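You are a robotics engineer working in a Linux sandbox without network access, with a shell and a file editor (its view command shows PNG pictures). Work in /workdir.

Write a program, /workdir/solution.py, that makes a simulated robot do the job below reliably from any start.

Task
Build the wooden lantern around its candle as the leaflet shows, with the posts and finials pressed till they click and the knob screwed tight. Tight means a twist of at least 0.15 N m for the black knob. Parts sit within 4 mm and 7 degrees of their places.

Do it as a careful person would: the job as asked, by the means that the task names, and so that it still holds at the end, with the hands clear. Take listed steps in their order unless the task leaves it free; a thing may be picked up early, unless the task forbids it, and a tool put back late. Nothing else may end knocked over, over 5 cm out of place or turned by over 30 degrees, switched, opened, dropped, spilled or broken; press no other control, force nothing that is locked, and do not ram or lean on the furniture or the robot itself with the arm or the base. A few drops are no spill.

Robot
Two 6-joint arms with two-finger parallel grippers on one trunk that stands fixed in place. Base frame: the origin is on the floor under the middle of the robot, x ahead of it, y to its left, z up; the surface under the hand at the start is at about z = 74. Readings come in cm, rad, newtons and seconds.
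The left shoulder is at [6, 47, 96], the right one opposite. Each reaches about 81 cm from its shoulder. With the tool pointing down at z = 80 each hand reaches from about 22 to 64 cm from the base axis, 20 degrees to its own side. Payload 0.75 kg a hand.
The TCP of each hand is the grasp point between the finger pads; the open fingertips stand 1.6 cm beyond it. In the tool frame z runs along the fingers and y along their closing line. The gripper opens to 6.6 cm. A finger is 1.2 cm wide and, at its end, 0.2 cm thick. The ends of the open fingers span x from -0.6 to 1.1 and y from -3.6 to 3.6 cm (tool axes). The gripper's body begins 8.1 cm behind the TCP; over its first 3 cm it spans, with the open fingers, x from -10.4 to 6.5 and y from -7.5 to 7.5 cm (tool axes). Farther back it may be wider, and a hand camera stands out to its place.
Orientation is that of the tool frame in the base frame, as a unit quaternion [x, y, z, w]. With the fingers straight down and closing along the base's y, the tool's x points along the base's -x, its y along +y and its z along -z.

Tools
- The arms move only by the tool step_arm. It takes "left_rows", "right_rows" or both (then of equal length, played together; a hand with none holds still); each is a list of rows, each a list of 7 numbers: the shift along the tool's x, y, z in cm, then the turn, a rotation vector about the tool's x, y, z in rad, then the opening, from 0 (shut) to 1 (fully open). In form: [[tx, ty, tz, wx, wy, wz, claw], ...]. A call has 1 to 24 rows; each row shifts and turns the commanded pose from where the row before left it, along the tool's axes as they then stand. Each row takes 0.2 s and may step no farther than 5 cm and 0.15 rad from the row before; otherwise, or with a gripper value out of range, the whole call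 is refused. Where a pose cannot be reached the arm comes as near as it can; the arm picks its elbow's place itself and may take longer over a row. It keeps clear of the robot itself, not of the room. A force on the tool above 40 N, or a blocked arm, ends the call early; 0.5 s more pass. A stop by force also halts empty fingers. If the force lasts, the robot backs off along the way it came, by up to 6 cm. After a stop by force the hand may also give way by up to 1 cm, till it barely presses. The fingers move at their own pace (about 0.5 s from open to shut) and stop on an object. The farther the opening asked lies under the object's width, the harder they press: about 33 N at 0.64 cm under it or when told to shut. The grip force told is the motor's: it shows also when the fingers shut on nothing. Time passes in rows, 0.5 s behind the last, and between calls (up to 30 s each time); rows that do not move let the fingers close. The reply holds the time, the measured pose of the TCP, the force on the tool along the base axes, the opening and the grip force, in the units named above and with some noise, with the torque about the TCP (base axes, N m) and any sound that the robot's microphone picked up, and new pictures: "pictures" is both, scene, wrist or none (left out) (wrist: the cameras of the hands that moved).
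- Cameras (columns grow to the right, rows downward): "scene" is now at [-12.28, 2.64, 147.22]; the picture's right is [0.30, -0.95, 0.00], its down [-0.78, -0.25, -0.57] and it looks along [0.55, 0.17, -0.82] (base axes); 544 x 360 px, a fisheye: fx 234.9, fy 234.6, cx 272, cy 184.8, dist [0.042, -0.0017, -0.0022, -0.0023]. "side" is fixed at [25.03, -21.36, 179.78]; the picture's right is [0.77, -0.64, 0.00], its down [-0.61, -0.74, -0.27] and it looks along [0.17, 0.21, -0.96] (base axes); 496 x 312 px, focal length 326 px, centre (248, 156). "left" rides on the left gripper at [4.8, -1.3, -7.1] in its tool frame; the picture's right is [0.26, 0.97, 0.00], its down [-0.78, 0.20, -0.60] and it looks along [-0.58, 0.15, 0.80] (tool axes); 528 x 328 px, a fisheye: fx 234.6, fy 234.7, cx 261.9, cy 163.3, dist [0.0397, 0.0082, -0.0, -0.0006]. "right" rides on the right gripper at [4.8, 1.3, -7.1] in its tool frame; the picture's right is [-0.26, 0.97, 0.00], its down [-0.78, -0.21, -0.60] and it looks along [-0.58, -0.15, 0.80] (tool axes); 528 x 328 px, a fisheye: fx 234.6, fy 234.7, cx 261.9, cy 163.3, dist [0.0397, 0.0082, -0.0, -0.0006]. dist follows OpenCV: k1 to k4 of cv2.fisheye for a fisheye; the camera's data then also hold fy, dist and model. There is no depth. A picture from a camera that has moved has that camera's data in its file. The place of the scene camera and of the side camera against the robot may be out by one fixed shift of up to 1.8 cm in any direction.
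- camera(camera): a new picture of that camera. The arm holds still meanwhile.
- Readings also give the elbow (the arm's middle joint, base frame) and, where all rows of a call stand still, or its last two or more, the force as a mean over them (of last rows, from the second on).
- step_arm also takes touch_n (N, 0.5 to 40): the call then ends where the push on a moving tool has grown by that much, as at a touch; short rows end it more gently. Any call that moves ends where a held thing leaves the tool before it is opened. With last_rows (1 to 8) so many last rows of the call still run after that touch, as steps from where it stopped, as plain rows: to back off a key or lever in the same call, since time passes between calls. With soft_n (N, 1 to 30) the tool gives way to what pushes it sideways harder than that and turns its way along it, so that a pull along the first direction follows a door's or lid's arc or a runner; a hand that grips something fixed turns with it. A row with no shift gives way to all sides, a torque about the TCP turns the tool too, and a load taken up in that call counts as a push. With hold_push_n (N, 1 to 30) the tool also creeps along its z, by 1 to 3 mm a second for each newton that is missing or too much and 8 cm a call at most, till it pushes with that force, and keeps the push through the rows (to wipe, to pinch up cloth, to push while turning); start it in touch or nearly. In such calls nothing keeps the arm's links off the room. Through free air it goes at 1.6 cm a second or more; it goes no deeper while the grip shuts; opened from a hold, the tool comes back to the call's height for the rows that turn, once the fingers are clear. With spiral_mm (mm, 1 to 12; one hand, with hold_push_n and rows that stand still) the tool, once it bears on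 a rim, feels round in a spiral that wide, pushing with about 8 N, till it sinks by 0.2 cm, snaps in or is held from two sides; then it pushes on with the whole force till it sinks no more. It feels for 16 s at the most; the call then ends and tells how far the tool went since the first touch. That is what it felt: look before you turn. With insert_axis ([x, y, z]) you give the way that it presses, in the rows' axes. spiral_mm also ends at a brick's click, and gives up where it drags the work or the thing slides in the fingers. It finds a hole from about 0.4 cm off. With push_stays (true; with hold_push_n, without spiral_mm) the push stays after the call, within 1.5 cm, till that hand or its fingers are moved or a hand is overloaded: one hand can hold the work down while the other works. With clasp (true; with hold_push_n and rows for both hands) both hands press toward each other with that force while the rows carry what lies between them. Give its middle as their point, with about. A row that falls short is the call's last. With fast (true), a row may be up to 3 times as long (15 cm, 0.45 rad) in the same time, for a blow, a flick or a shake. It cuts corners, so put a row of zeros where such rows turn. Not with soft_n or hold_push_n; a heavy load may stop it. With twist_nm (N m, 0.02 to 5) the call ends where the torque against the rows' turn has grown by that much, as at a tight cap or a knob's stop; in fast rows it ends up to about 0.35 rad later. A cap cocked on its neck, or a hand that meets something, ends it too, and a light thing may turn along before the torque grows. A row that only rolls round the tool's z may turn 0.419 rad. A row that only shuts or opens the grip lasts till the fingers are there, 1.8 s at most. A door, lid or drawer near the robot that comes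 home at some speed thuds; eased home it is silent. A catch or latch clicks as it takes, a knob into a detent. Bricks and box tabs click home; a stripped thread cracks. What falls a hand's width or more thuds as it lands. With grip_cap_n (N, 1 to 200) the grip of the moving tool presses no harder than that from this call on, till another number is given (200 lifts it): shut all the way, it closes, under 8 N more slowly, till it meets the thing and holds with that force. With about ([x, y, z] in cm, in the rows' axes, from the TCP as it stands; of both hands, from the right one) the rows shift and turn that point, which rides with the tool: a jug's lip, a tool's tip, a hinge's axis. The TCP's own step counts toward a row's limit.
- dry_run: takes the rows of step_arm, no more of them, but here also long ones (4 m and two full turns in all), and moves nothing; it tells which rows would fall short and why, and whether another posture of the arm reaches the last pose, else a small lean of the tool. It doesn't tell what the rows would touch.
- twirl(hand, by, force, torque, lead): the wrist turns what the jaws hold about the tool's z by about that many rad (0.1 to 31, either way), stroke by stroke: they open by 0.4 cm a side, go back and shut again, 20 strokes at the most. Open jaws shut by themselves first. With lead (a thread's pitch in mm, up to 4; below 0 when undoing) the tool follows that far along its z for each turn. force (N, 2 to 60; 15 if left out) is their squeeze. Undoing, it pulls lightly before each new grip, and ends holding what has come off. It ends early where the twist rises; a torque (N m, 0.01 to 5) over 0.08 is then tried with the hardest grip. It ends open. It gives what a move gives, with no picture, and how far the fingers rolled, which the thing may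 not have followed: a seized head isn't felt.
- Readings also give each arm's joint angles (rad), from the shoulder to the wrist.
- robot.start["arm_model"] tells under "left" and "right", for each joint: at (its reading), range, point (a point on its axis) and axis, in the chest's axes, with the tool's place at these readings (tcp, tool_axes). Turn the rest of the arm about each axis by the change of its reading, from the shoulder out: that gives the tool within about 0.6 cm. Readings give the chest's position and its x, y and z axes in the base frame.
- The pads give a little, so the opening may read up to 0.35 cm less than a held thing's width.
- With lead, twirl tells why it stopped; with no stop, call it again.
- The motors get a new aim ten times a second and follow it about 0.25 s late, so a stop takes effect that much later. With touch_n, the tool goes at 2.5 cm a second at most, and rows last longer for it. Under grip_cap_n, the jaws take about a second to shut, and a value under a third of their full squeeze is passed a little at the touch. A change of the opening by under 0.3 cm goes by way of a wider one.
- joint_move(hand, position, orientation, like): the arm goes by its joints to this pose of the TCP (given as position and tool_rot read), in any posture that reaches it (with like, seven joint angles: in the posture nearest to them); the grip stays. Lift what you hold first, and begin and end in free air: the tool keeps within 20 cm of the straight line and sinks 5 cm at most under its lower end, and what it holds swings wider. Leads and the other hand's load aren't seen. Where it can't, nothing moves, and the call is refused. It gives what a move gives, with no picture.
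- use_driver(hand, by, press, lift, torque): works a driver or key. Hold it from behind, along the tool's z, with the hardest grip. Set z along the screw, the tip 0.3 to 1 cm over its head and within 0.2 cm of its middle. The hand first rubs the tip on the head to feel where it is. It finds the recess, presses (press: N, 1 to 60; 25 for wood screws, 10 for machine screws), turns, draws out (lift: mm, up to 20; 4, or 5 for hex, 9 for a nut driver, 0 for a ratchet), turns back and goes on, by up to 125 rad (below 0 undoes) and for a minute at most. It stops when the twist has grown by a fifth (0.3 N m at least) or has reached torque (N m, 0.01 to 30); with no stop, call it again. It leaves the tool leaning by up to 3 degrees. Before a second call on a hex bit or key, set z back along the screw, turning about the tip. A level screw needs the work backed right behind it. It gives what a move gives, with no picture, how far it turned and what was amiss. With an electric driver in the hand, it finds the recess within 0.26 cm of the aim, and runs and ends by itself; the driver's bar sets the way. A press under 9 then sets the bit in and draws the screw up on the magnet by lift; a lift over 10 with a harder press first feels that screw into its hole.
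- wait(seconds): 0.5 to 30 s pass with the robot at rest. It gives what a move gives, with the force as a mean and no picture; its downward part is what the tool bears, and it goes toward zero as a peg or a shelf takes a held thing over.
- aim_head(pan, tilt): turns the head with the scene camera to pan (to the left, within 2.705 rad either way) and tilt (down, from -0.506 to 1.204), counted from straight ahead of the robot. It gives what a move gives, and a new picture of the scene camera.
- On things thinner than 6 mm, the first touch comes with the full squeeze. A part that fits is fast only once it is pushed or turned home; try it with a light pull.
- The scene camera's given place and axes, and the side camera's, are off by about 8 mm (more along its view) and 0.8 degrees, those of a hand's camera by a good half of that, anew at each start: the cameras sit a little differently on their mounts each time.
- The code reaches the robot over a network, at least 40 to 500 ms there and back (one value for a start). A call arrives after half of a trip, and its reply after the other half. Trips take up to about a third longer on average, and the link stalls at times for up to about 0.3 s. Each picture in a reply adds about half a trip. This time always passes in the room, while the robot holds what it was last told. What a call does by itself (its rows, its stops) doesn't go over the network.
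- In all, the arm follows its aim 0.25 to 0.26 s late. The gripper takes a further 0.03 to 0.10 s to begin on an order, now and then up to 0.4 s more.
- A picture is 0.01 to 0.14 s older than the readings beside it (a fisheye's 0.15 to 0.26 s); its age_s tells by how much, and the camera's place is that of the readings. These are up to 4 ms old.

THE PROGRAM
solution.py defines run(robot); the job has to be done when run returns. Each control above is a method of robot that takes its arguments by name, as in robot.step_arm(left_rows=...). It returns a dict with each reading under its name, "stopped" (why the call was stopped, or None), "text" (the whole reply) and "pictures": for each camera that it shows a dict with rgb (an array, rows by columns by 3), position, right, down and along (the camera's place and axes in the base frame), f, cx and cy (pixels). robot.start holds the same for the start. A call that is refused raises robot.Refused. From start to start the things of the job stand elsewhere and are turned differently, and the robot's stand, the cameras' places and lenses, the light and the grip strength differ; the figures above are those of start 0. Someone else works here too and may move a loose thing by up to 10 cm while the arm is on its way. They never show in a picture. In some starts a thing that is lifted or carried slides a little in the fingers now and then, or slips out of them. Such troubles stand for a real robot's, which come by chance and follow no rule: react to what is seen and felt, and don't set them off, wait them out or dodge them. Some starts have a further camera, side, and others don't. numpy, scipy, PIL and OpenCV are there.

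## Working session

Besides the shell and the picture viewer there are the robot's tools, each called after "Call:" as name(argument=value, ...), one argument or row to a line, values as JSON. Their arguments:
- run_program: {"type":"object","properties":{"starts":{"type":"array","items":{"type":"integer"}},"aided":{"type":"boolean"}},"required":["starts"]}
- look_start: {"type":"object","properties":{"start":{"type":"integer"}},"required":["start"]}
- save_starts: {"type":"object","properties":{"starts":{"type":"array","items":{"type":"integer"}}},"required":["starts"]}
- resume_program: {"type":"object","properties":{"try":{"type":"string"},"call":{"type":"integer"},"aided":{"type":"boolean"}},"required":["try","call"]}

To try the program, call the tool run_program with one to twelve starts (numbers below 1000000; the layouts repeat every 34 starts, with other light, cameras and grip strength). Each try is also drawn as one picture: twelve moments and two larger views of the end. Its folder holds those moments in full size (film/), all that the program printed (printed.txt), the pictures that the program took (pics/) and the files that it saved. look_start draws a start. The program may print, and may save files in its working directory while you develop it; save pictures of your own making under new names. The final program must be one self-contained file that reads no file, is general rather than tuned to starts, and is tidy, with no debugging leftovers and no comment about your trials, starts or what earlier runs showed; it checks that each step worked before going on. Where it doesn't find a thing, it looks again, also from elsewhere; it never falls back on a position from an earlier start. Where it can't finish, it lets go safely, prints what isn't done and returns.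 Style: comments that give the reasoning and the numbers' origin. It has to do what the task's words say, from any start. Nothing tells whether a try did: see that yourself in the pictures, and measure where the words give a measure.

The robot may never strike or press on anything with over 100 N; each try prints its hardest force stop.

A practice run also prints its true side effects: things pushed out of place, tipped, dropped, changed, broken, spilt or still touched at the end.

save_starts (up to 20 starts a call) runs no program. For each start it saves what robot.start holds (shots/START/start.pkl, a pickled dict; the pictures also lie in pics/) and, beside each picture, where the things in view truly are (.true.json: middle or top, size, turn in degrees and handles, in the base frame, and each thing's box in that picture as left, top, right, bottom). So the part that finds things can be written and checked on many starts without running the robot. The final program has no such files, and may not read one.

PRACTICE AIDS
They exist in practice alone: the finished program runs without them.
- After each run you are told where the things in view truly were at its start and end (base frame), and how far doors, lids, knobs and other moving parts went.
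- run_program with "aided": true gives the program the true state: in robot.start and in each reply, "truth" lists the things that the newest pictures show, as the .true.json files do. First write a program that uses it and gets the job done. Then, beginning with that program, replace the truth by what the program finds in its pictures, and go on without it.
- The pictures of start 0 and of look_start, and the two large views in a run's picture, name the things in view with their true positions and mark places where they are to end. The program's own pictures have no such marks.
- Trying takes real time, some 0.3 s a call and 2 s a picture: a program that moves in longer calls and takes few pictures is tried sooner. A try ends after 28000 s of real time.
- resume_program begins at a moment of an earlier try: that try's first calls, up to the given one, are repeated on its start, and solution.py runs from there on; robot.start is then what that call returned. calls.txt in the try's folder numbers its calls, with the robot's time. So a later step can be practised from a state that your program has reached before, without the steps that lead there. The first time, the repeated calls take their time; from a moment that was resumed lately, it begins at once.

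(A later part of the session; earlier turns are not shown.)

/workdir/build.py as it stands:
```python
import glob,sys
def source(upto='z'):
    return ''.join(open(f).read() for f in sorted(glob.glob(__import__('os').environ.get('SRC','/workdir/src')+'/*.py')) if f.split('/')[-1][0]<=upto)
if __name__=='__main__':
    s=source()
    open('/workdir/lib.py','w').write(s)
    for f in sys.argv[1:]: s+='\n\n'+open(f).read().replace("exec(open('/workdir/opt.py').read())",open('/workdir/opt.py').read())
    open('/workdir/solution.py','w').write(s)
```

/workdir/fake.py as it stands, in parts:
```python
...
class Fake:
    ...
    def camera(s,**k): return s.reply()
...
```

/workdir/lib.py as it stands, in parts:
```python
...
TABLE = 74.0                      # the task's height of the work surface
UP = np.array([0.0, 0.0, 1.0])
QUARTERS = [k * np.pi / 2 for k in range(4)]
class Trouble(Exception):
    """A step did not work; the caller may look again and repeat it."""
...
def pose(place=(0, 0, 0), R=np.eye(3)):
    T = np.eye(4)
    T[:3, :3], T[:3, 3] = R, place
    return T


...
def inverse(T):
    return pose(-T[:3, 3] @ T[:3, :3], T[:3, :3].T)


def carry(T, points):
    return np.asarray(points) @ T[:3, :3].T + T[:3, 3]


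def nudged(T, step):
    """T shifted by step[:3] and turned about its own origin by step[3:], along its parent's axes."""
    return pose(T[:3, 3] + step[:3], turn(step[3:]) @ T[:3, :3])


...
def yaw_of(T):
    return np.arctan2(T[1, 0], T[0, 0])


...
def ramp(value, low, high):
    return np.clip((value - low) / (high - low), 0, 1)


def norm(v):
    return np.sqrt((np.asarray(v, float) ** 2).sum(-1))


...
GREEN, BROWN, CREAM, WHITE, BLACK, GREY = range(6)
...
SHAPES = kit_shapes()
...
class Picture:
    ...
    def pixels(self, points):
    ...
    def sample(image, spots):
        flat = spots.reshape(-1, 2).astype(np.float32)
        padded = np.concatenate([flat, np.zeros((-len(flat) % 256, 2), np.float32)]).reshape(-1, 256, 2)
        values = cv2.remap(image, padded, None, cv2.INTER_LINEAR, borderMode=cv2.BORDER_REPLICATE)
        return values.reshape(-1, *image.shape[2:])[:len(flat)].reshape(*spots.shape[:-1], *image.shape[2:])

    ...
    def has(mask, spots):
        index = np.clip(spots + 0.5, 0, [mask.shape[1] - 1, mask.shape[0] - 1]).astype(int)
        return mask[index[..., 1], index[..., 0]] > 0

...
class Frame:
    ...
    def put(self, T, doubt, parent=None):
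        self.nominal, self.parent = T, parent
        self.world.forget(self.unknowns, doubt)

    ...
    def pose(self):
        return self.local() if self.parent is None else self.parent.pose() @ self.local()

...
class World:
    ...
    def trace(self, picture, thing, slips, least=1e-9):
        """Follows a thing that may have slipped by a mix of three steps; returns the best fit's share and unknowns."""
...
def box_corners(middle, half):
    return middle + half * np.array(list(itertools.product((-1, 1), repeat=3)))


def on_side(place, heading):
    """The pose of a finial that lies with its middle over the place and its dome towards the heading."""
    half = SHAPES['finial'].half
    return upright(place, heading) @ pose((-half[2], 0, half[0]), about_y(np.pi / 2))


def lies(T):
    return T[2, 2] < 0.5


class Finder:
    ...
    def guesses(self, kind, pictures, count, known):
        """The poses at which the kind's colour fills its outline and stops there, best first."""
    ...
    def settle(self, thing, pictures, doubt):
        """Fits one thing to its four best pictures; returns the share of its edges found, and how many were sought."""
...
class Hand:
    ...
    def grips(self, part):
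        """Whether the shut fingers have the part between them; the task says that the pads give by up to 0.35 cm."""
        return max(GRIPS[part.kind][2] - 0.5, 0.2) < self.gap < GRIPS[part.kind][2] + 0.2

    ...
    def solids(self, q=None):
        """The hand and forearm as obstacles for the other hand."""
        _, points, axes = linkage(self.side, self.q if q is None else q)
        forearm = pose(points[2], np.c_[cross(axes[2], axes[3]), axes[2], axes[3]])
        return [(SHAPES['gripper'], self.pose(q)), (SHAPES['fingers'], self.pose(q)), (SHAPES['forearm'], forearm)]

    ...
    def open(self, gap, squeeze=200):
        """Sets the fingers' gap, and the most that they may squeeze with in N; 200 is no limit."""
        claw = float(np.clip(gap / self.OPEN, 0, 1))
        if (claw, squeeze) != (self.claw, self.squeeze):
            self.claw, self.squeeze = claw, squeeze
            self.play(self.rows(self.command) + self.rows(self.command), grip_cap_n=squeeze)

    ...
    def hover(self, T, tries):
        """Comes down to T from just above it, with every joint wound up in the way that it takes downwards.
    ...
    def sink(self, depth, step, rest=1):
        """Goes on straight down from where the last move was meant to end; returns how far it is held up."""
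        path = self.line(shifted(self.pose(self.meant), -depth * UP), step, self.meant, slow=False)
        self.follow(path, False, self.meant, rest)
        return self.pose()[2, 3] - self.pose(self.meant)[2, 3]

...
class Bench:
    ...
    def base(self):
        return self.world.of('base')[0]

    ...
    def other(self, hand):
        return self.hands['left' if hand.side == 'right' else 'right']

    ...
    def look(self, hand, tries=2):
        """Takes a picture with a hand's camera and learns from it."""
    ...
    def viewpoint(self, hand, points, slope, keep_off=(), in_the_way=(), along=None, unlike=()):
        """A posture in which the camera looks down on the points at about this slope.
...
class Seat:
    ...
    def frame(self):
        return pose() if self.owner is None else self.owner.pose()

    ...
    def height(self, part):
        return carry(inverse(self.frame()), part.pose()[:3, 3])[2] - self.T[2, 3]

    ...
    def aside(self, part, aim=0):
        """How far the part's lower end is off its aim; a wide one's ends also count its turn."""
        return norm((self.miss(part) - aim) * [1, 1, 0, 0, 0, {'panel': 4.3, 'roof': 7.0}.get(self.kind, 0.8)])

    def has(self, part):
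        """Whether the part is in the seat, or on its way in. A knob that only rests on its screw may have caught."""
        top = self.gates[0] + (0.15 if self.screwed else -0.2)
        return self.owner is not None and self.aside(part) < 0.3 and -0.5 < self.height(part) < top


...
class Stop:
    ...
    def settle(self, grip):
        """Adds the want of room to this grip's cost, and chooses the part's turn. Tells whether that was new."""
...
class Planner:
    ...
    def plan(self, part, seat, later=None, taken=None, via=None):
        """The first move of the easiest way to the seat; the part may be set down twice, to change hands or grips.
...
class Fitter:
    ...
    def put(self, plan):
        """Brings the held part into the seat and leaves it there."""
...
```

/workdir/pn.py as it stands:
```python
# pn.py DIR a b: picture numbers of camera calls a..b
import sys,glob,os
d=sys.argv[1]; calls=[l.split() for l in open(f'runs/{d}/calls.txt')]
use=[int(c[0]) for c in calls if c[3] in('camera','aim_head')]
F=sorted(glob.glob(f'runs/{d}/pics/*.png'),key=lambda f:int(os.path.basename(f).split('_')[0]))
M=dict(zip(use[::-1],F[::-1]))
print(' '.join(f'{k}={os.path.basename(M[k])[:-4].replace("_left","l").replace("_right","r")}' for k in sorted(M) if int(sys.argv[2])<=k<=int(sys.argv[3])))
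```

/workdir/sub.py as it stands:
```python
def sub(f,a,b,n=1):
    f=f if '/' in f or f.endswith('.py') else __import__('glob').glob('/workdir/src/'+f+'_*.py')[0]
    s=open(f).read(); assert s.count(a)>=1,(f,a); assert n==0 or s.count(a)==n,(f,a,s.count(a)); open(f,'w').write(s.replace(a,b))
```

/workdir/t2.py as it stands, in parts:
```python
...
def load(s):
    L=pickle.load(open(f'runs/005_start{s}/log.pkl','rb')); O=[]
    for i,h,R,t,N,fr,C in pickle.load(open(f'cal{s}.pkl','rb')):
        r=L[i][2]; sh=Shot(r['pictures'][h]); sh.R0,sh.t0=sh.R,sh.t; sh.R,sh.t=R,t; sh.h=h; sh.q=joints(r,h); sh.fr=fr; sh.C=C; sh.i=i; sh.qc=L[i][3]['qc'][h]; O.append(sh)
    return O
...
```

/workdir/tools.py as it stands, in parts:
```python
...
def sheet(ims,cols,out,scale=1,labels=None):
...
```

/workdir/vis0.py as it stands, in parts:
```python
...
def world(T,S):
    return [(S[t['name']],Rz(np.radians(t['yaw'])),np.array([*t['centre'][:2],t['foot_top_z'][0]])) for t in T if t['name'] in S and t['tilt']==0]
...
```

```bash
cd /workdir; awk '$2>400 && $2<640' runs/028_start114/calls.txt | awk '{printf "%s:%d:%s ", $1,$2,substr($4,1,3)}'; echo; python pn.py 028_start114 190 390; python - <<'E'
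import glob,json,os,numpy as np,cv2
from PIL import Image
from tools import sheet
P=np.array([47.0,-23.4,76.7]); out=[]
for f in sorted(glob.glob('runs/028_start114/pics/*.json'),key=lambda f:int(os.path.basename(f).split('_')[0])):
    n=int(os.path.basename(f).split('_')[0])
    if n<235: continue
    d=json.load(open(f)); R=np.array([d['right'],d['down'],d['along']]); v=R@(P-d['position'])
    th=np.arctan2(np.hypot(v[0],v[1]),v[2]); uv=np.array([d['cx'],d['cy']])+d['f']*th*(1+.04*th*th)*v[:2]/np.hypot(v[0],v[1])
    if 0<uv[0]<528 and 0<uv[1]<250 and np.linalg.norm(v)<40:
        im=np.pad(np.array(Image.open(f[:-5]+'.png').convert('RGB')),((80,80),(80,80),(0,0)))
        u,w=uv.astype(int); out.append((cv2.resize(im[w:w+160,u:u+160],None,fx=2,fy=2,interpolation=cv2.INTER_CUBIC),f'{n} {np.linalg.norm(v):.0f}'))
print(len(out)); sheet([o[0] for o in out[:20]],5,'v/a.png',1,[o[1] for o in out[:20]])
E
```

```text
177:403:ste 178:405:ste 179:406:cam 180:406:cam 181:410:ste 182:410:cam 183:411:cam 184:413:ste 185:414:cam 186:414:cam 187:418:ste 188:418:cam 189:419:cam 190:422:ste 191:422:cam 192:423:cam 193:425:ste 194:426:cam 195:426:cam 196:429:ste 197:430:cam 198:431:cam 199:434:ste 200:434:cam 201:435:cam 202:437:ste 203:438:ste 204:439:cam 205:439:cam 206:443:ste 207:445:ste 208:445:cam 209:446:cam 210:452:ste 211:456:ste 212:462:ste 213:462:cam 214:464:ste 215:467:ste 216:467:cam 217:470:ste 218:470:cam 219:472:ste 220:475:ste 221:475:cam 222:478:ste 223:480:ste 224:482:ste 225:484:ste 226:485:joi 227:485:cam 228:486:cam 229:492:ste 230:492:cam 231:499:ste 232:500:ste 233:501:cam 234:508:ste 235:509:ste 236:510:cam 237:516:ste 238:518:ste 239:518:cam 240:525:ste 241:527:ste 242:528:cam 243:534:ste 244:536:ste 245:537:cam 246:540:ste 247:540:cam 248:547:ste 249:550:ste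 250:550:cam 251:557:ste 252:562:ste 253:562:cam 254:569:ste 255:573:ste 256:574:cam 257:579:ste 258:580:cam 259:585:ste 260:586:cam 261:592:ste 262:596:ste 263:597:cam 264:603:ste 265:605:ste 266:606:cam 267:610:ste 268:610:cam 269:617:ste 270:621:ste 271:621:cam 272:628:ste 273:634:ste 274:636:ste 275:637:cam 
191=226r 192=227l 194=229r 195=230l 197=232r 198=233l 200=235r 201=236l 204=240r 205=241l 208=244r 209=245l 213=250r 216=253r 218=255r 221=258r 227=264r 228=265r 230=268r 233=271r 236=274l 239=278r 242=281r 245=284l 247=286l 250=290l 253=293r 256=296l 258=299l 260=301r 263=304l 266=307r 268=310r 271=313r 275=317r 278=321r 281=324l 283=326l 286=329r 289=333l 292=336r 295=339r 297=341l 301=346l 305=350r 308=353r 311=357r 313=359l 315=361r 318=364l 320=366l 322=368r 324=370r 327=374l 330=377r 333=380r 335=382l 337=384l 340=388r 343=391l 346=394r 348=396r 350=398l 353=402l 356=405r 359=408r 362=411l 364=413l 367=416r 370=420l 373=423r 375=425r 379=429l 382=432l
23
```

View /workdir/v/a.png

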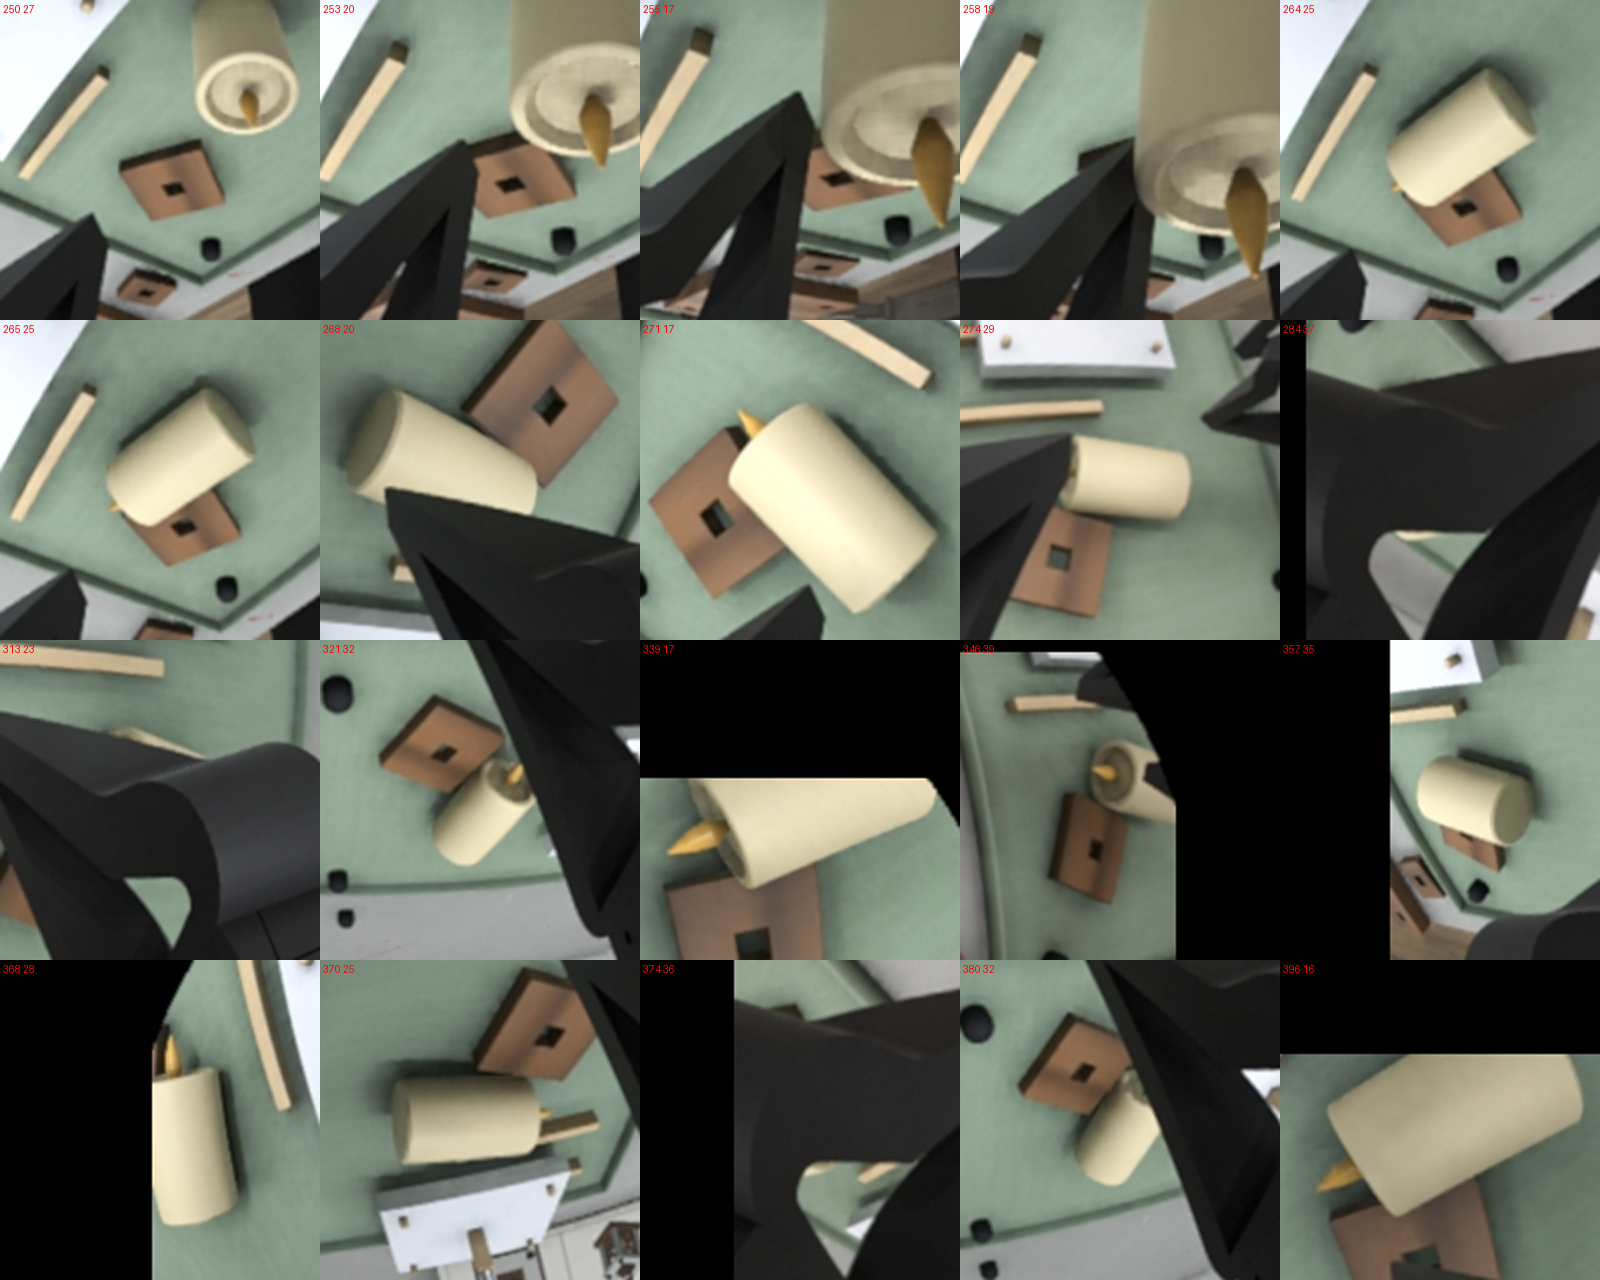

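```bash
cd /workdir; sed -n 1,150p src/c_vision.py; python - <<'E'
import glob,numpy as np,cv2
from PIL import Image
from tools import sheet
N=[563,566,569,572,575,578,581,584,587,590,594,597,600,603,606,609]
ims=[cv2.resize((255*(np.array(Image.open(f'runs/028_start119/pics/{n}_left.png').convert('RGB'))[:100,160:350][::-1,::-1]/255)**.7).astype(np.uint8),None,fx=2.1,fy=2.1,interpolation=cv2.INTER_CUBIC) for n in N]
sheet(ims,4,'v/a.png',1,N)
E
```

```text
# ---------------------------------------------------------------- pictures

class Picture:
    """One picture with its lens, its pose T, and how much each pixel has of each of the kit's colours."""

    def __init__(self, data, camera):
        self.camera, self.T, self.q = camera, camera.pose(), camera.parent and camera.parent.q
        self.focus = np.array([data['f'], data.get('fy', data['f'])])
        self.centre = np.array([data['cx'], data['cy']]) - 0.5   # counted from the first pixel's middle
        self.fisheye = np.array(data['dist']) if data.get('model') == 'fisheye' else None
        rgb = cv2.GaussianBlur(data['rgb'].astype(np.float32), (0, 0), 0.6)
        rows, columns = rgb.shape[:2]
        self.inside = np.zeros((rows, columns), np.uint8)
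        cv2.circle(self.inside, (columns // 2, rows // 2), round(1.19 * data['f']), 1, -1)   # the lens's circle
        self.inside[:3] = self.inside[-3:] = self.inside[:, :3] = self.inside[:, -3:] = 0
        self.free = self.inside.copy()
        # Colour steps count half as much again as brightness steps: shadows make none.
        tones = cv2.transform(rgb, np.array([[1 / 3, 1 / 3, 1 / 3], [1.5, -1.5, 0], [0, 1.5, -1.5]]))
        self.tones = (tones * 64).astype(np.int16)   # whole numbers save memory
        self.paint, self.sights = self._colours(cv2.GaussianBlur(rgb, (0, 0), 0.5)), {}

    def _colours(self, rgb):
        """Colours are judged against the grey table, which takes out exposure and colour cast."""
        grid = np.mgrid[34:76:1.5, -60:60:1.5, TABLE:TABLE + 1].reshape(3, -1).T
        spots = self.pixels(grid)
        seen = self.sample(rgb, spots)[self.has(self.inside, spots)] + 1
        seen = seen[seen[:, 1] > 85]
        if self.camera.greys:
            known = np.median(np.diff(np.log(self.camera.greys)), 0)
            grey = seen[(abs(np.diff(np.log(seen)) - known) < [0.04, 0.06]).all(1)]
        else:   # trays, wood and floor are all more yellow than the table
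            yellow = np.log(seen[:, 1] / seen[:, 2])
            grey = seen[abs(yellow - np.quantile(yellow, 0.2)) < 0.04]
        if len(grey) > 60 or not self.camera.greys:
            self.camera.greys.append(np.median(grey, 0))
        # The cast belongs to the camera, the brightness also to the view.
        greys = np.array(self.camera.greys)
        table = np.median(greys / greys[:, 1:2], 0) * np.sqrt(greys[-1, 1] * np.median(greys[:, 1]))
        level = np.log((rgb + 12) / (table + 12).astype(np.float32))
        red, yellow, light = level[..., 0] - level[..., 1], level[..., 1] - level[..., 2], level[..., 1]
        paint = [None] * 6
        paint[GREEN] = ramp(-red, 0.025, 0.06) * ramp(yellow, 0.03, 0.09)
        paint[BROWN] = ramp(red, 0.07, 0.14)
        paint[CREAM] = ramp(yellow, 0.04, 0.13) * ramp(red, -0.045, -0.015) * ramp(-red, -0.2, -0.12) * ramp(light, -0.7, -0.4)
        plain = ramp(-yellow, -0.1, -0.04) * ramp(-red, -0.1, -0.05)
        paint[GREY] = plain * ramp(light, -1.1, -0.7)
        paint[WHITE] = plain * np.clip(ramp(light, 0.02, 0.2) + ramp(-yellow, 0.02, 0.08), 0, 1) * ramp(light, -0.2, 0)
        paint[BLACK] = ramp(-light, 0.55, 0.95) * ramp(-red, -0.2, -0.1)
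        return [(layer * 255).astype(np.uint8) for layer in paint]

    def pixels(self, points):
        seen = (points - self.T[:3, 3]) @ self.T[:3, :3]
        if self.fisheye is None:
            scale = 1 / np.maximum(seen[..., 2], 1e-3)
        else:
            aside = np.hypot(seen[..., 0], seen[..., 1]) + 1e-9
            angle = np.minimum(np.arctan2(aside, seen[..., 2]), 1.6)
            k, square = self.fisheye, angle * angle
            scale = angle * (1 + square * (k[0] + square * (k[1] + square * (k[2] + square * k[3])))) / aside
        return self.centre + self.focus * seen[..., :2] * scale[..., None]

    @staticmethod
    def sample(image, spots):
        flat = spots.reshape(-1, 2).astype(np.float32)
        padded = np.concatenate([flat, np.zeros((-len(flat) % 256, 2), np.float32)]).reshape(-1, 256, 2)
        values = cv2.remap(image, padded, None, cv2.INTER_LINEAR, borderMode=cv2.BORDER_REPLICATE)
        return values.reshape(-1, *image.shape[2:])[:len(flat)].reshape(*spots.shape[:-1], *image.shape[2:])

    @staticmethod
    def has(mask, spots):
        index = np.clip(spots + 0.5, 0, [mask.shape[1] - 1, mask.shape[0] - 1]).astype(int)
        return mask[index[..., 1], index[..., 0]] > 0

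    def shows(self, thing):
        """The share of its edges that were found, and how many were sought, of a thing and all that it carries."""
        sights = [sight for other, sight in self.sights.items() if other is thing or other.under(thing)]
        return agreement(sights), sum(sight.worth.sum() for sight in sights)

    def blot(self, mask, corners, border=0):
        """Clears from the mask what the convex body with these corners covers."""
        corners = np.asarray(corners)
        share = np.linspace(0, 1, 6)[:, None, None, None]   # a fisheye bends the edges
        spots = self.pixels((corners * share + corners[:, None] * (1 - share)).reshape(-1, 3))
        hull = cv2.convexHull(np.clip(spots, -2000, 2000).round().astype(np.int32))
        cv2.fillConvexPoly(mask, hull, 0)
        if border:
            cv2.polylines(mask, [hull], True, 0, 2 * border)


class Sight:
    """The edges of one thing in one picture: where they should be, and where they are found."""

    def __init__(self, picture, thing, T, others):
        self.picture, self.thing = picture, thing
        eye = picture.T[:3, 3]
        own_eye = carry(inverse(T), eye)
        edges = thing.shape.outline(own_eye)
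        points = carry(T, edges[:, :3])
        keep = picture.has(picture.inside if thing.kind == 'fingers' else picture.free, picture.pixels(points))
        view = unit(own_eye - edges[:, :3])
        facing = np.minimum((view * edges[:, 6:9]).sum(1), (view * edges[:, 9:12]).sum(1))
        rim = facing <= 0
        keep &= norm(cross(edges[:, 3:6], view)) > 0.15   # not seen end on
        if thing.kind != 'fingers':
            keep &= norm(points - eye) > 7   # very near, the error of the camera's place is too large
            # The edges of a face that is only grazed run into the outline, and black on black shows none.
            keep &= rim | (facing > 0.2) & (thing.kind != 'finial')
        middle = carry(T, thing.shape.middle) - eye
        for shape, place in [(thing.shape, T)] + others if keep.any() else ():
            way = carry(place, shape.middle) - eye
            span = shape.radius / norm(way) + thing.shape.radius / norm(middle)
            if keep.any() and (span > 0.7 or norm(unit(way) - unit(middle)) < 1.1 * span):
                back = inverse(place)
                keep[keep] = ~shape.hides(carry(back, points[keep]), carry(back, eye))
        self.edges, self.rim = edges[keep], rim[keep]
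        self.count, self.reach, self.share, self.worth = len(self.edges), None, 0.0, np.zeros(0)

    def project(self, T):
        """Works out each point's pixel, and how that moves across the edge as the thing does."""
        points = carry(T, self.edges[:, :3])
        self.spots = self.picture.pixels(points)
        slope = (self.picture.pixels(points[:, None] + 1e-3 * np.eye(3)) - self.spots[:, None]) / 1e-3
        along = np.einsum('ni,nij->nj', self.edges[:, 3:6] @ T[:3, :3].T, slope)
        out = np.einsum('ni,nij->nj', (self.edges[:, 6:9] + self.edges[:, 9:12]) @ T[:3, :3].T, slope)
        across = unit(along[:, ::-1] * [1, -1])
        self.across = across * np.where((across * out).sum(1) < 0, -1, 1)[:, None]
        # Points nearer than 4 px to each other read the same pixels and so count for less.
        self.worth = np.minimum(norm(along) * self.edges[:, 13] / 4, 1)
        push = np.einsum('nij,nj->ni', slope, self.across)
        self.lever = np.c_[push, cross(points - carry(T, self.thing.shape.middle), push)]

    def doubt(self, covariance):
        """How far, in pixels, the edges may lie from where they are expected."""
        return 2.5 * np.sqrt(np.quantile(((self.lever @ covariance) * self.lever).sum(1), 0.8))

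    def search(self, reach):
        """Looks across each edge for the sharpest step that has the thing's colour on its inner side."""
        self.reach = reach
        stride = max(0.5, reach / 16)
        steps = np.arange(-round(reach / stride) - 5, round(reach / stride) + 6) * stride
        line = self.spots[:, None] + steps[:, None] * self.across[:, None]
        aside = 1.3 * self.across[:, None, ::-1] * [1, -1]
        tones = self.picture.sample(self.picture.tones, np.array([line - aside, line, line + aside])).mean(0) / 64
        sharp = norm(tones[:, 3:] - tones[:, :-3]) / np.sqrt(tones[:, 3:, 0] + tones[:, :-3, 0] + 16)
        paint = np.zeros(line.shape[:2])
        for colour in np.unique(self.edges[:, 12]):
            rows = self.edges[:, 12] == colour
            paint[rows] = self.picture.sample(self.picture.paint[int(colour)], line[rows]) / 255
```

View /workdir/v/a.png

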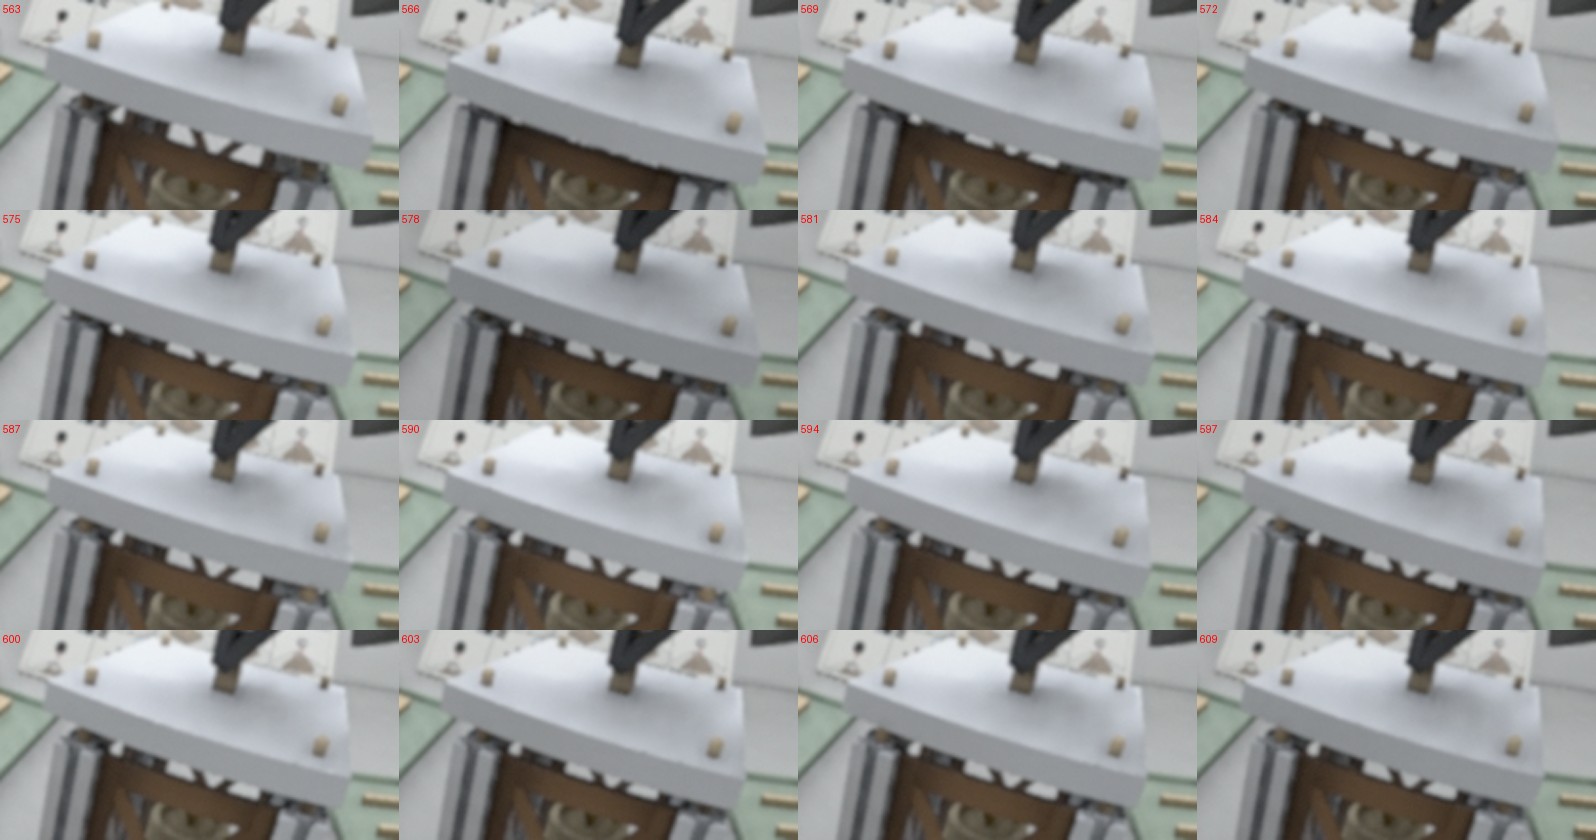

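```bash
cd /workdir; cat > u90.py <<'E'
import glob,json,os,numpy as np,cv2,sys
from PIL import Image
from tools import sheet
ims=[];lab=[]
for d in sorted(glob.glob(f'runs/{sys.argv[1]}_*')):
    F=sorted(glob.glob(d+'/pics/*.png'),key=lambda f:int(os.path.basename(f).split('_')[0])); num=lambda f:int(os.path.basename(f).split('_')[0])
    hits=[]
    for a,b in zip(F,F[1:]):
        if num(b)!=num(a)+1 or num(a)<300 or 'scene' in a+b: continue
        im=np.array(Image.open(a).convert('RGB')).astype(float)[10:70,190:330]
        if im.mean()>95 and (im.max(2)-im.min(2)).max()<35 and im.min()>55: hits.append((a,b))
    if hits:
        print(d,len(hits),num(hits[0][0]),num(hits[-1][0])); ims.append(np.array(Image.open(hits[0][1]).convert('RGB'))); lab.append(d[-3:]+' '+str(len(hits)))
sheet(ims,3,'v/a.png',1,lab)
E
python u90.py 028; for f in runs/027*/log.txt runs/026*/log.txt; do echo -n "$f "; awk '/===== roof/{p=1} /===== large/{p=0} p&&/hover/{n++} END{print n}' $f; done
```

```text
runs/028_start115 6 608 628
runs/028_start116 5 570 586
runs/028_start117 5 599 616
runs/028_start118 4 525 539
runs/028_start119 294 562 1597
runs/028_start120 4 512 524
runs/028_start121 5 646 663
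runs/028_start140 5 623 974
runs/028_start141 3 539 550
runs/028_start163 6 536 555
runs/028_start164 7 584 997
runs/027_start102/log.txt 2
runs/027_start103/log.txt 1
runs/027_start104/log.txt 1
runs/027_start105/log.txt 6
runs/027_start107/log.txt 4
runs/027_start108/log.txt 3
runs/027_start110/log.txt 1
runs/027_start111/log.txt 5
runs/027_start112/log.txt 3
runs/027_start134/log.txt 4
runs/027_start135/log.txt 2
runs/027_start158/log.txt 1
runs/026_start106/log.txt 10
runs/026_start124/log.txt 3
runs/026_start126/log.txt 1
runs/026_start127/log.txt 3
runs/026_start128/log.txt 3
runs/026_start129/log.txt 26
runs/026_start130/log.txt 1
runs/026_start131/log.txt 2
runs/026_start132/log.txt 2
runs/026_start133/log.txt 2
runs/026_start143/log.txt 3
runs/026_start147/log.txt 3
```

View /workdir/v/a.png

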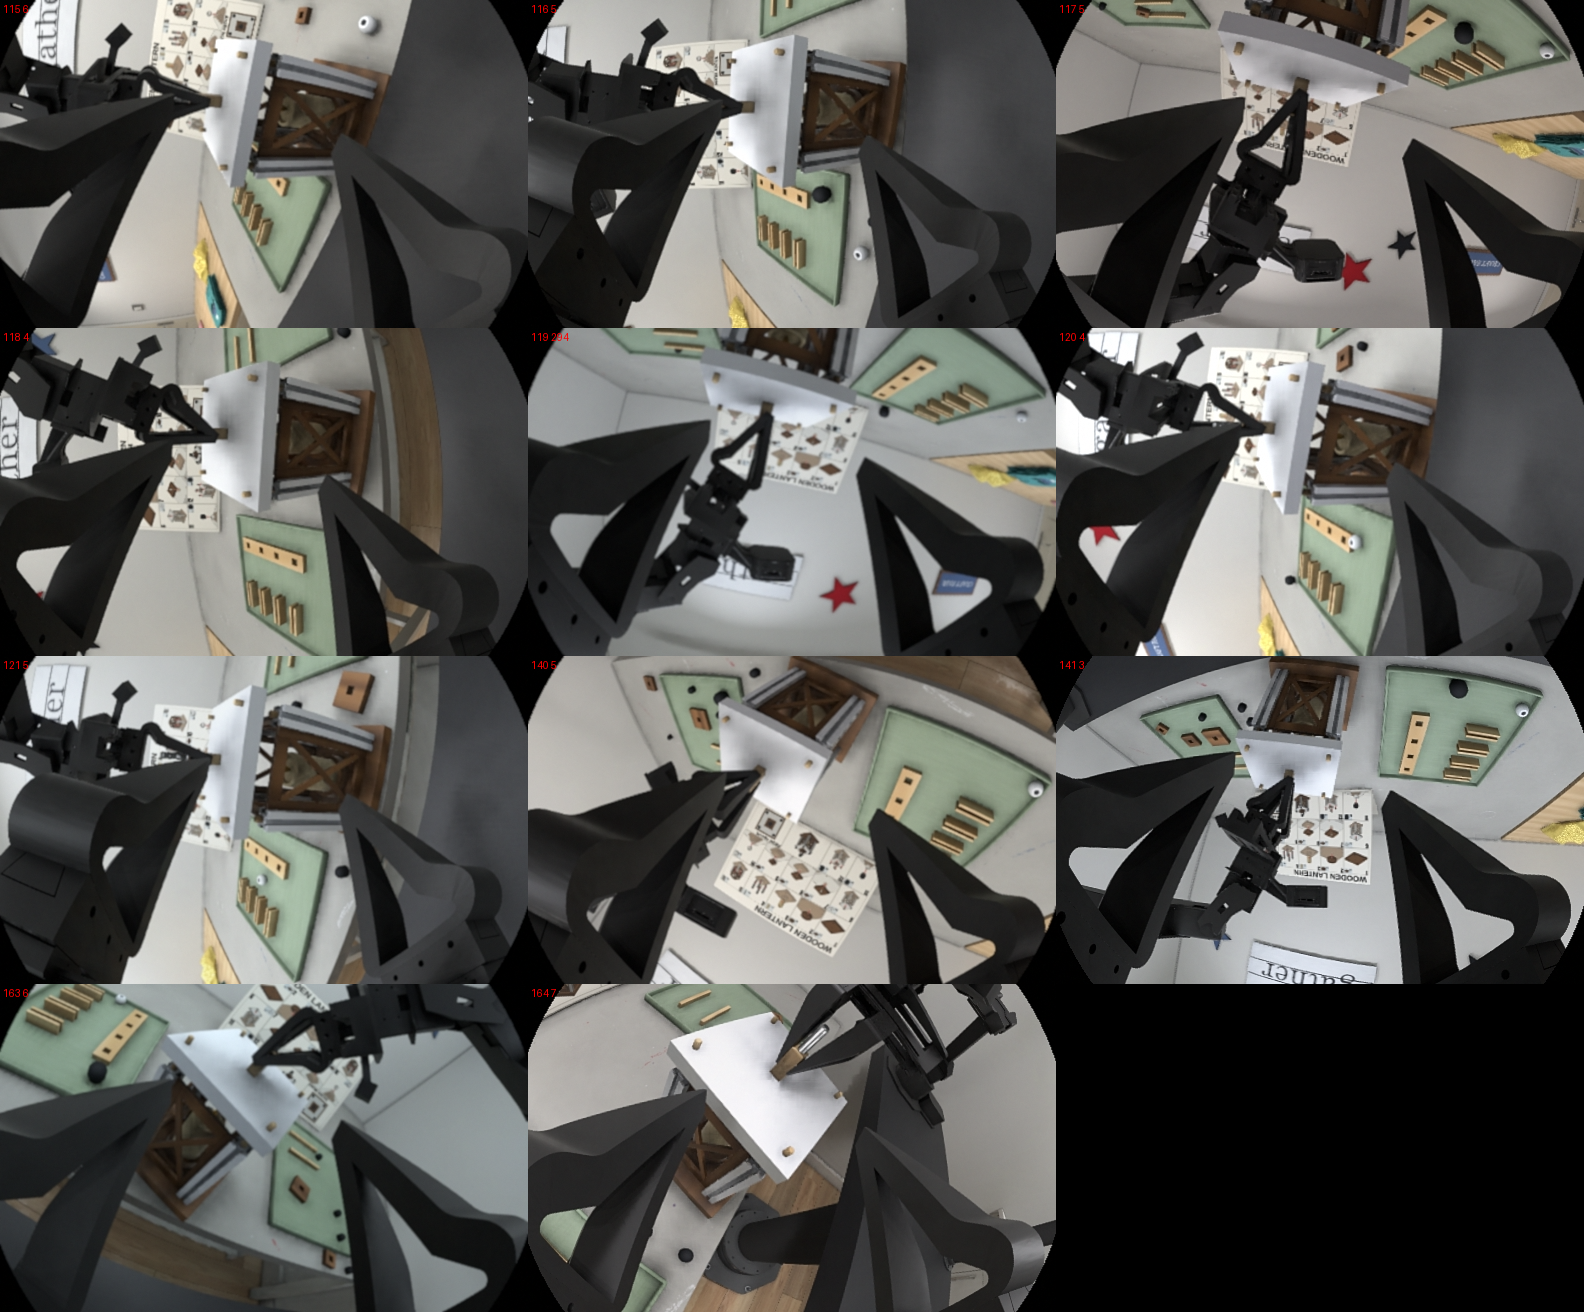

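```bash
cd /workdir; python - <<'E'
from sub import sub
# --- roof view
sub('i','''        self.errand = None   # the plan at work, and where its part was taken
''','''        self.errand = None   # the plan at work, and where its part was taken
        self.misled = []   # the places from which the part at hand was watched in vain
''')
sub('i','''            screens = solids[1][::2] +''','''            if seat.kind == 'roof':   # it hides the whole lantern from the hand's own camera
                points = np.vstack([points, *2 * [carry(bench.base.pose(), box_corners(5.5 * UP, np.array([6.4, 6.4, 3])))]])
            screens = solids[1][::2] +''')
sub('i','bench.viewpoint(watcher, points, 0.55, keep_off, screens, along=put[:3, 1]))','bench.viewpoint(watcher, points, 0.55, keep_off, screens, put[:3, 1], self.misled))')
sub('i','''        raise Trouble(f'the {part.kind} does not go in')
''','''        self.misled.append(self.bench.other(hand).camera.pose()[:3, 3])
        raise Trouble(f'the {part.kind} does not go in')
''')
sub('i','''        self.put(plan)
        self.errand = None

    def slide''','''        self.put(plan)
        self.errand, self.misled = None, []

    def slide''')
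# --- knob pull test
sub('i','''    def enter(self, hand, seat, gate):
''','''    def caught(self, hand, seat):
        """Tells by a light pull whether the thread has taken the knob unawares, as it does if that slides in the fingers.

        The roof then comes along, by half the length of its pins at most, and stays put in the hand's picture.
        """
        if not seat.screwed or seat.aside(hand.held) > 1 or seat.height(hand.held) > seat.gates[0] + 1:
            return False
        q, before = hand.q, self.world.place(self.bench.look(hand), seat.owner)
        hand.sink((hand.pose(hand.meant) - hand.pose())[2, 3] - 0.45, 0.25)
        after = self.world.place(self.bench.look(hand), seat.owner)
        risen = (hand.pose() - hand.pose(q))[2, 3]
        hand.sink(0.45, 0.25)
        return risen > 0.2 and norm(after - before) < 0.4 * risen

    def enter(self, hand, seat, gate):
''')
sub('i','''        for tries in range(30):
            free = hand.hover(''','''        for tries in range(30):
            if tries and tries % 3 == 0 and self.caught(hand, seat):
                return
            free = hand.hover(''')
sub('i','''        if held and patient and hand.grips(part) and not (home or part.kind == 'base' or origin is plan.seat):
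''','''        stays = home or part.kind == 'base' or origin is plan.seat
        if held and patient and hand.grips(part) and not (stays or self.caught(hand, plan.seat)):
''')
sub('c','''    def _fit(self, picture, things, start):
''','''    def place(self, picture, part):
        """Where a picture by itself shows a part of the lantern, in the camera's frame."""
        unknowns = self.trace(picture, part, 0.4 * np.eye(6)[:3])[1]
        return (inverse(picture.T) @ part.parent.pose() @ nudged(part.nominal, np.array(unknowns)))[:3, 3]

    def _fit(self, picture, things, start):
''')
# --- fallen candle
sub('d','''def on_side(place, heading):
    """The pose of a finial that lies with its middle over the place and its dome towards the heading."""
    half = SHAPES['finial'].half
''','''def on_side(kind, place, heading):
    """The pose of a round part that lies with its middle over the place and its top towards the heading."""
    half = SHAPES[kind].half
''')
sub('d','[on_side(place, heading) for',"[on_side('finial', place, heading) for")
sub('h','on_side(TABLE * UP, 0)',"on_side(kind, TABLE * UP, 0)")
sub('h','''        headings = QUARTERS if lies(part.pose()) else ()   # what lies may be stood up, or laid down another way round
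        return [*kept.values(), *((price, on_side(T[:3, 3], heading)) for''','''        # What lies may be stood up; a finial takes no more room if it is laid down another way round.
        headings = QUARTERS if part.kind == 'finial' and lies(part.pose()) else ()
        return [*kept.values(), *((price, on_side(part.kind, T[:3, 3], heading)) for''')
sub('d','''             'knob': (BLACK, 1.8, (3.0, 3.0), True), 'finial': (BLACK, 1.2, (1.8, 1.8), True),
''','''             'knob': (BLACK, 1.8, (3.0, 3.0), True), 'finial': (BLACK, 1.2, (1.8, 1.8), True),
             'fallen candle': (CREAM, 2.6, (7.0, 4.4), False),
''')
sub('d','''        yaws = [0] if is_round else np.radians(np.arange(-30, 31, 5) if kind == 'tray' else np.arange(-45, 45, 10))
''','''        widest = 45 if size[0] == size[1] else 90
        yaws = [0] if is_round else np.radians(np.arange(-30, 31, 5) if kind == 'tray' else np.arange(-widest, widest, 10))
''')
sub('d','''    def obstacles(self):
''','''    def fallen_candles(self, pictures, known):
        """Guesses for a candle on its side. Only its flame tells the ends apart: that is twice as yellow as any wood."""
        flame, doubt, found = box_corners(7.7 * UP, np.array([0.12, 0.12, 0.35])), self.doubt('candle', 0.6), []
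        for score, T in self.guesses('fallen candle', pictures, 2, known):
            ends = []
            for heading in yaw_of(T) + np.array([0, np.pi]):
                self.probe.put(on_side('candle', T[:3, 3], heading) @ pose(0.95 * UP), doubt)   # the guess is without the flame
                self.settle(self.probe, pictures, doubt)
                glow = 0
                for picture in pictures:
                    spots = picture.pixels(carry(self.probe.pose(), flame))
                    light, _, yellow = picture.sample(picture.tones, spots).T
                    glow += np.mean(ramp(yellow / (light + 1000), 0.45, 0.65) * picture.has(picture.free, spots))
                ends.append((glow, self.probe.pose()))
            (less, _), (more, T) = sorted(ends, key=lambda end: end[0])
            found += [(score, T)] * bool(more > 2 * less + 0.4)
        return found

    def obstacles(self):
''')
sub('d','''                for score, T in self.guesses(kind, pictures, kinds.count(kind) + 3, known):
''','''                fallen = self.fallen_candles(pictures, known) if kind == 'candle' else []
                for score, T in self.guesses(kind, pictures, kinds.count(kind) + 3, known) + fallen:
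''')
E
python build.py; python /tmp/unused.py; grep -n "def spread" -A5 src/*.py; grep -n "def yaw_of" -A4 src/*.py; grep -n "def nudged" -A5 src/*.py; sed -n 1,70p src/e_room.py; cat opt.py
```

```text
local under 749 {'frame'}
148
src/a_geometry.py:120:def spread(shift, height, lean, yaw):
src/a_geometry.py-121-    """Standard deviations of a pose: sideways, up, tipping and turning."""
src/a_geometry.py-122-    return np.array([shift, shift, height, lean, lean, yaw], float)
src/a_geometry.py-123-
src/a_geometry.py-124-
src/a_geometry.py-125-def tool_axes(heading, tilt, roll=0.0):
src/a_geometry.py:92:def yaw_of(T):
src/a_geometry.py-93-    return np.arctan2(T[1, 0], T[0, 0])
src/a_geometry.py-94-
src/a_geometry.py-95-
src/a_geometry.py-96-def wrap(angle, period=2 * np.pi):
src/a_geometry.py:78:def nudged(T, step):
src/a_geometry.py-79-    """T shifted by step[:3] and turned about its own origin by step[3:], along its parent's axes."""
src/a_geometry.py-80-    return pose(T[:3, 3] + step[:3], turn(step[3:]) @ T[:3, :3])
src/a_geometry.py-81-
src/a_geometry.py-82-
src/a_geometry.py-83-def shifted(T, step):


# ---------------------------------------------------------------- keeping clear

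def skin(shape, spacing):
    """Points all over a shape's surface."""
    found = []
    for (middle, half), rounded in zip(shape.blocks, shape.rounding):
        grid = np.stack(np.meshgrid(*(np.linspace(-1, 1, int(2 * h / spacing) + 2) for h in half)), -1).reshape(-1, 3)
        grid = grid[abs(grid).max(1) > 0.999]
        if rounded:
            grid[:, :2] *= (abs(grid[:, :2]).max(1) / (norm(grid[:, :2]) + 1e-9))[:, None]
        found.append(middle + grid * half)
    return np.vstack(found)


def bulk(gap, load=None):
    """The hand, with its load as a shape and a pose in the tool frame, as balls: rows of x, y, z and radius."""
    points = []
    for z in (1.6, 1.1, 0.5, -0.3, -1.2, -2.3, -3.4, -4.7, -5.9, -7.0):
        back, front, thick = finger_section(z)
        points += [(x, side * (gap / 2 + y), z, 0) for side in (-1, 1)
                   for x in (back, (back + front) / 2, front) for y in (0, thick / 2, thick)]
    balls = [points, np.pad(GRIPPER_SKIN, ((0, 0), (0, 1)), constant_values=0.6)]
    if load is not None:
        shape, T = load
        balls.append(np.pad(carry(T, skin(shape, np.clip(shape.radius / 4, 0.6, 1.6))), ((0, 0), (0, 1))))
    return np.vstack(balls)


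GRIPPER_SKIN = skin(SHAPES['gripper'], 2.4)


class Room:
    """The table and what stands on it, as boxes with rounded upright edges."""
    FAR = 5.0   # gaps wider than this are not told apart

    def __init__(self, placed):
        blocks = [(T[:3, :3], carry(T, middle), half, rounded) for shape, T in placed
                  for (middle, half), rounded in zip(shape.blocks, shape.rounding)]
        self.axes, self.middles, halves, self.rounding = map(np.array, zip(*blocks))
        self.cores = halves - np.outer(self.rounding, [1, 1, 0])
        self.extents = (abs(self.axes) @ halves[..., None])[..., 0] + self.FAR

    def gap(self, T, balls, upward=1.0):
        """The least gap round the balls at pose T. Gaps above a thing count upward times their size."""
        points, radii = carry(T, balls[:, :3]), balls[:, 3]
        near = ((self.middles + self.extents > points.min(0)) & (self.middles - self.extents < points.max(0))).all(1)
        out = abs((points - self.middles[near, None]) @ self.axes[near]) - self.cores[near, None]
        x, y = out[..., 0], out[..., 1]
        side = np.hypot(np.maximum(x, 0), np.maximum(y, 0)) + np.minimum(np.maximum(x, y), 0) - self.rounding[near, None]
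        gaps = np.maximum(side - radii, (out[..., 2] - radii) * upward)
        return min(gaps.min(initial=self.FAR), (points[:, 2] - radii - TABLE).min() * upward)


def apart(T0, T1):
    """How far the hand's outermost parts, some 25 cm round the TCP, move between two poses."""
    step = step_to(T1, T0)
    return np.hypot(norm(step[:3]), 25 * norm(step[3:]))


class Router:
    """Finds a way through the room for one hand, as straight runs of its joints."""

    def __init__(self, hand, room, balls):
        self.hand, self.room, self.balls = hand, room, balls

    def gap(self, q):
        points = linkage(self.hand.side, q)[1]
        forearm = np.c_[np.linspace(points[2], points[3], 8), np.full(8, 4.0)]
OPT.update(minutes=88, skip=False)
```

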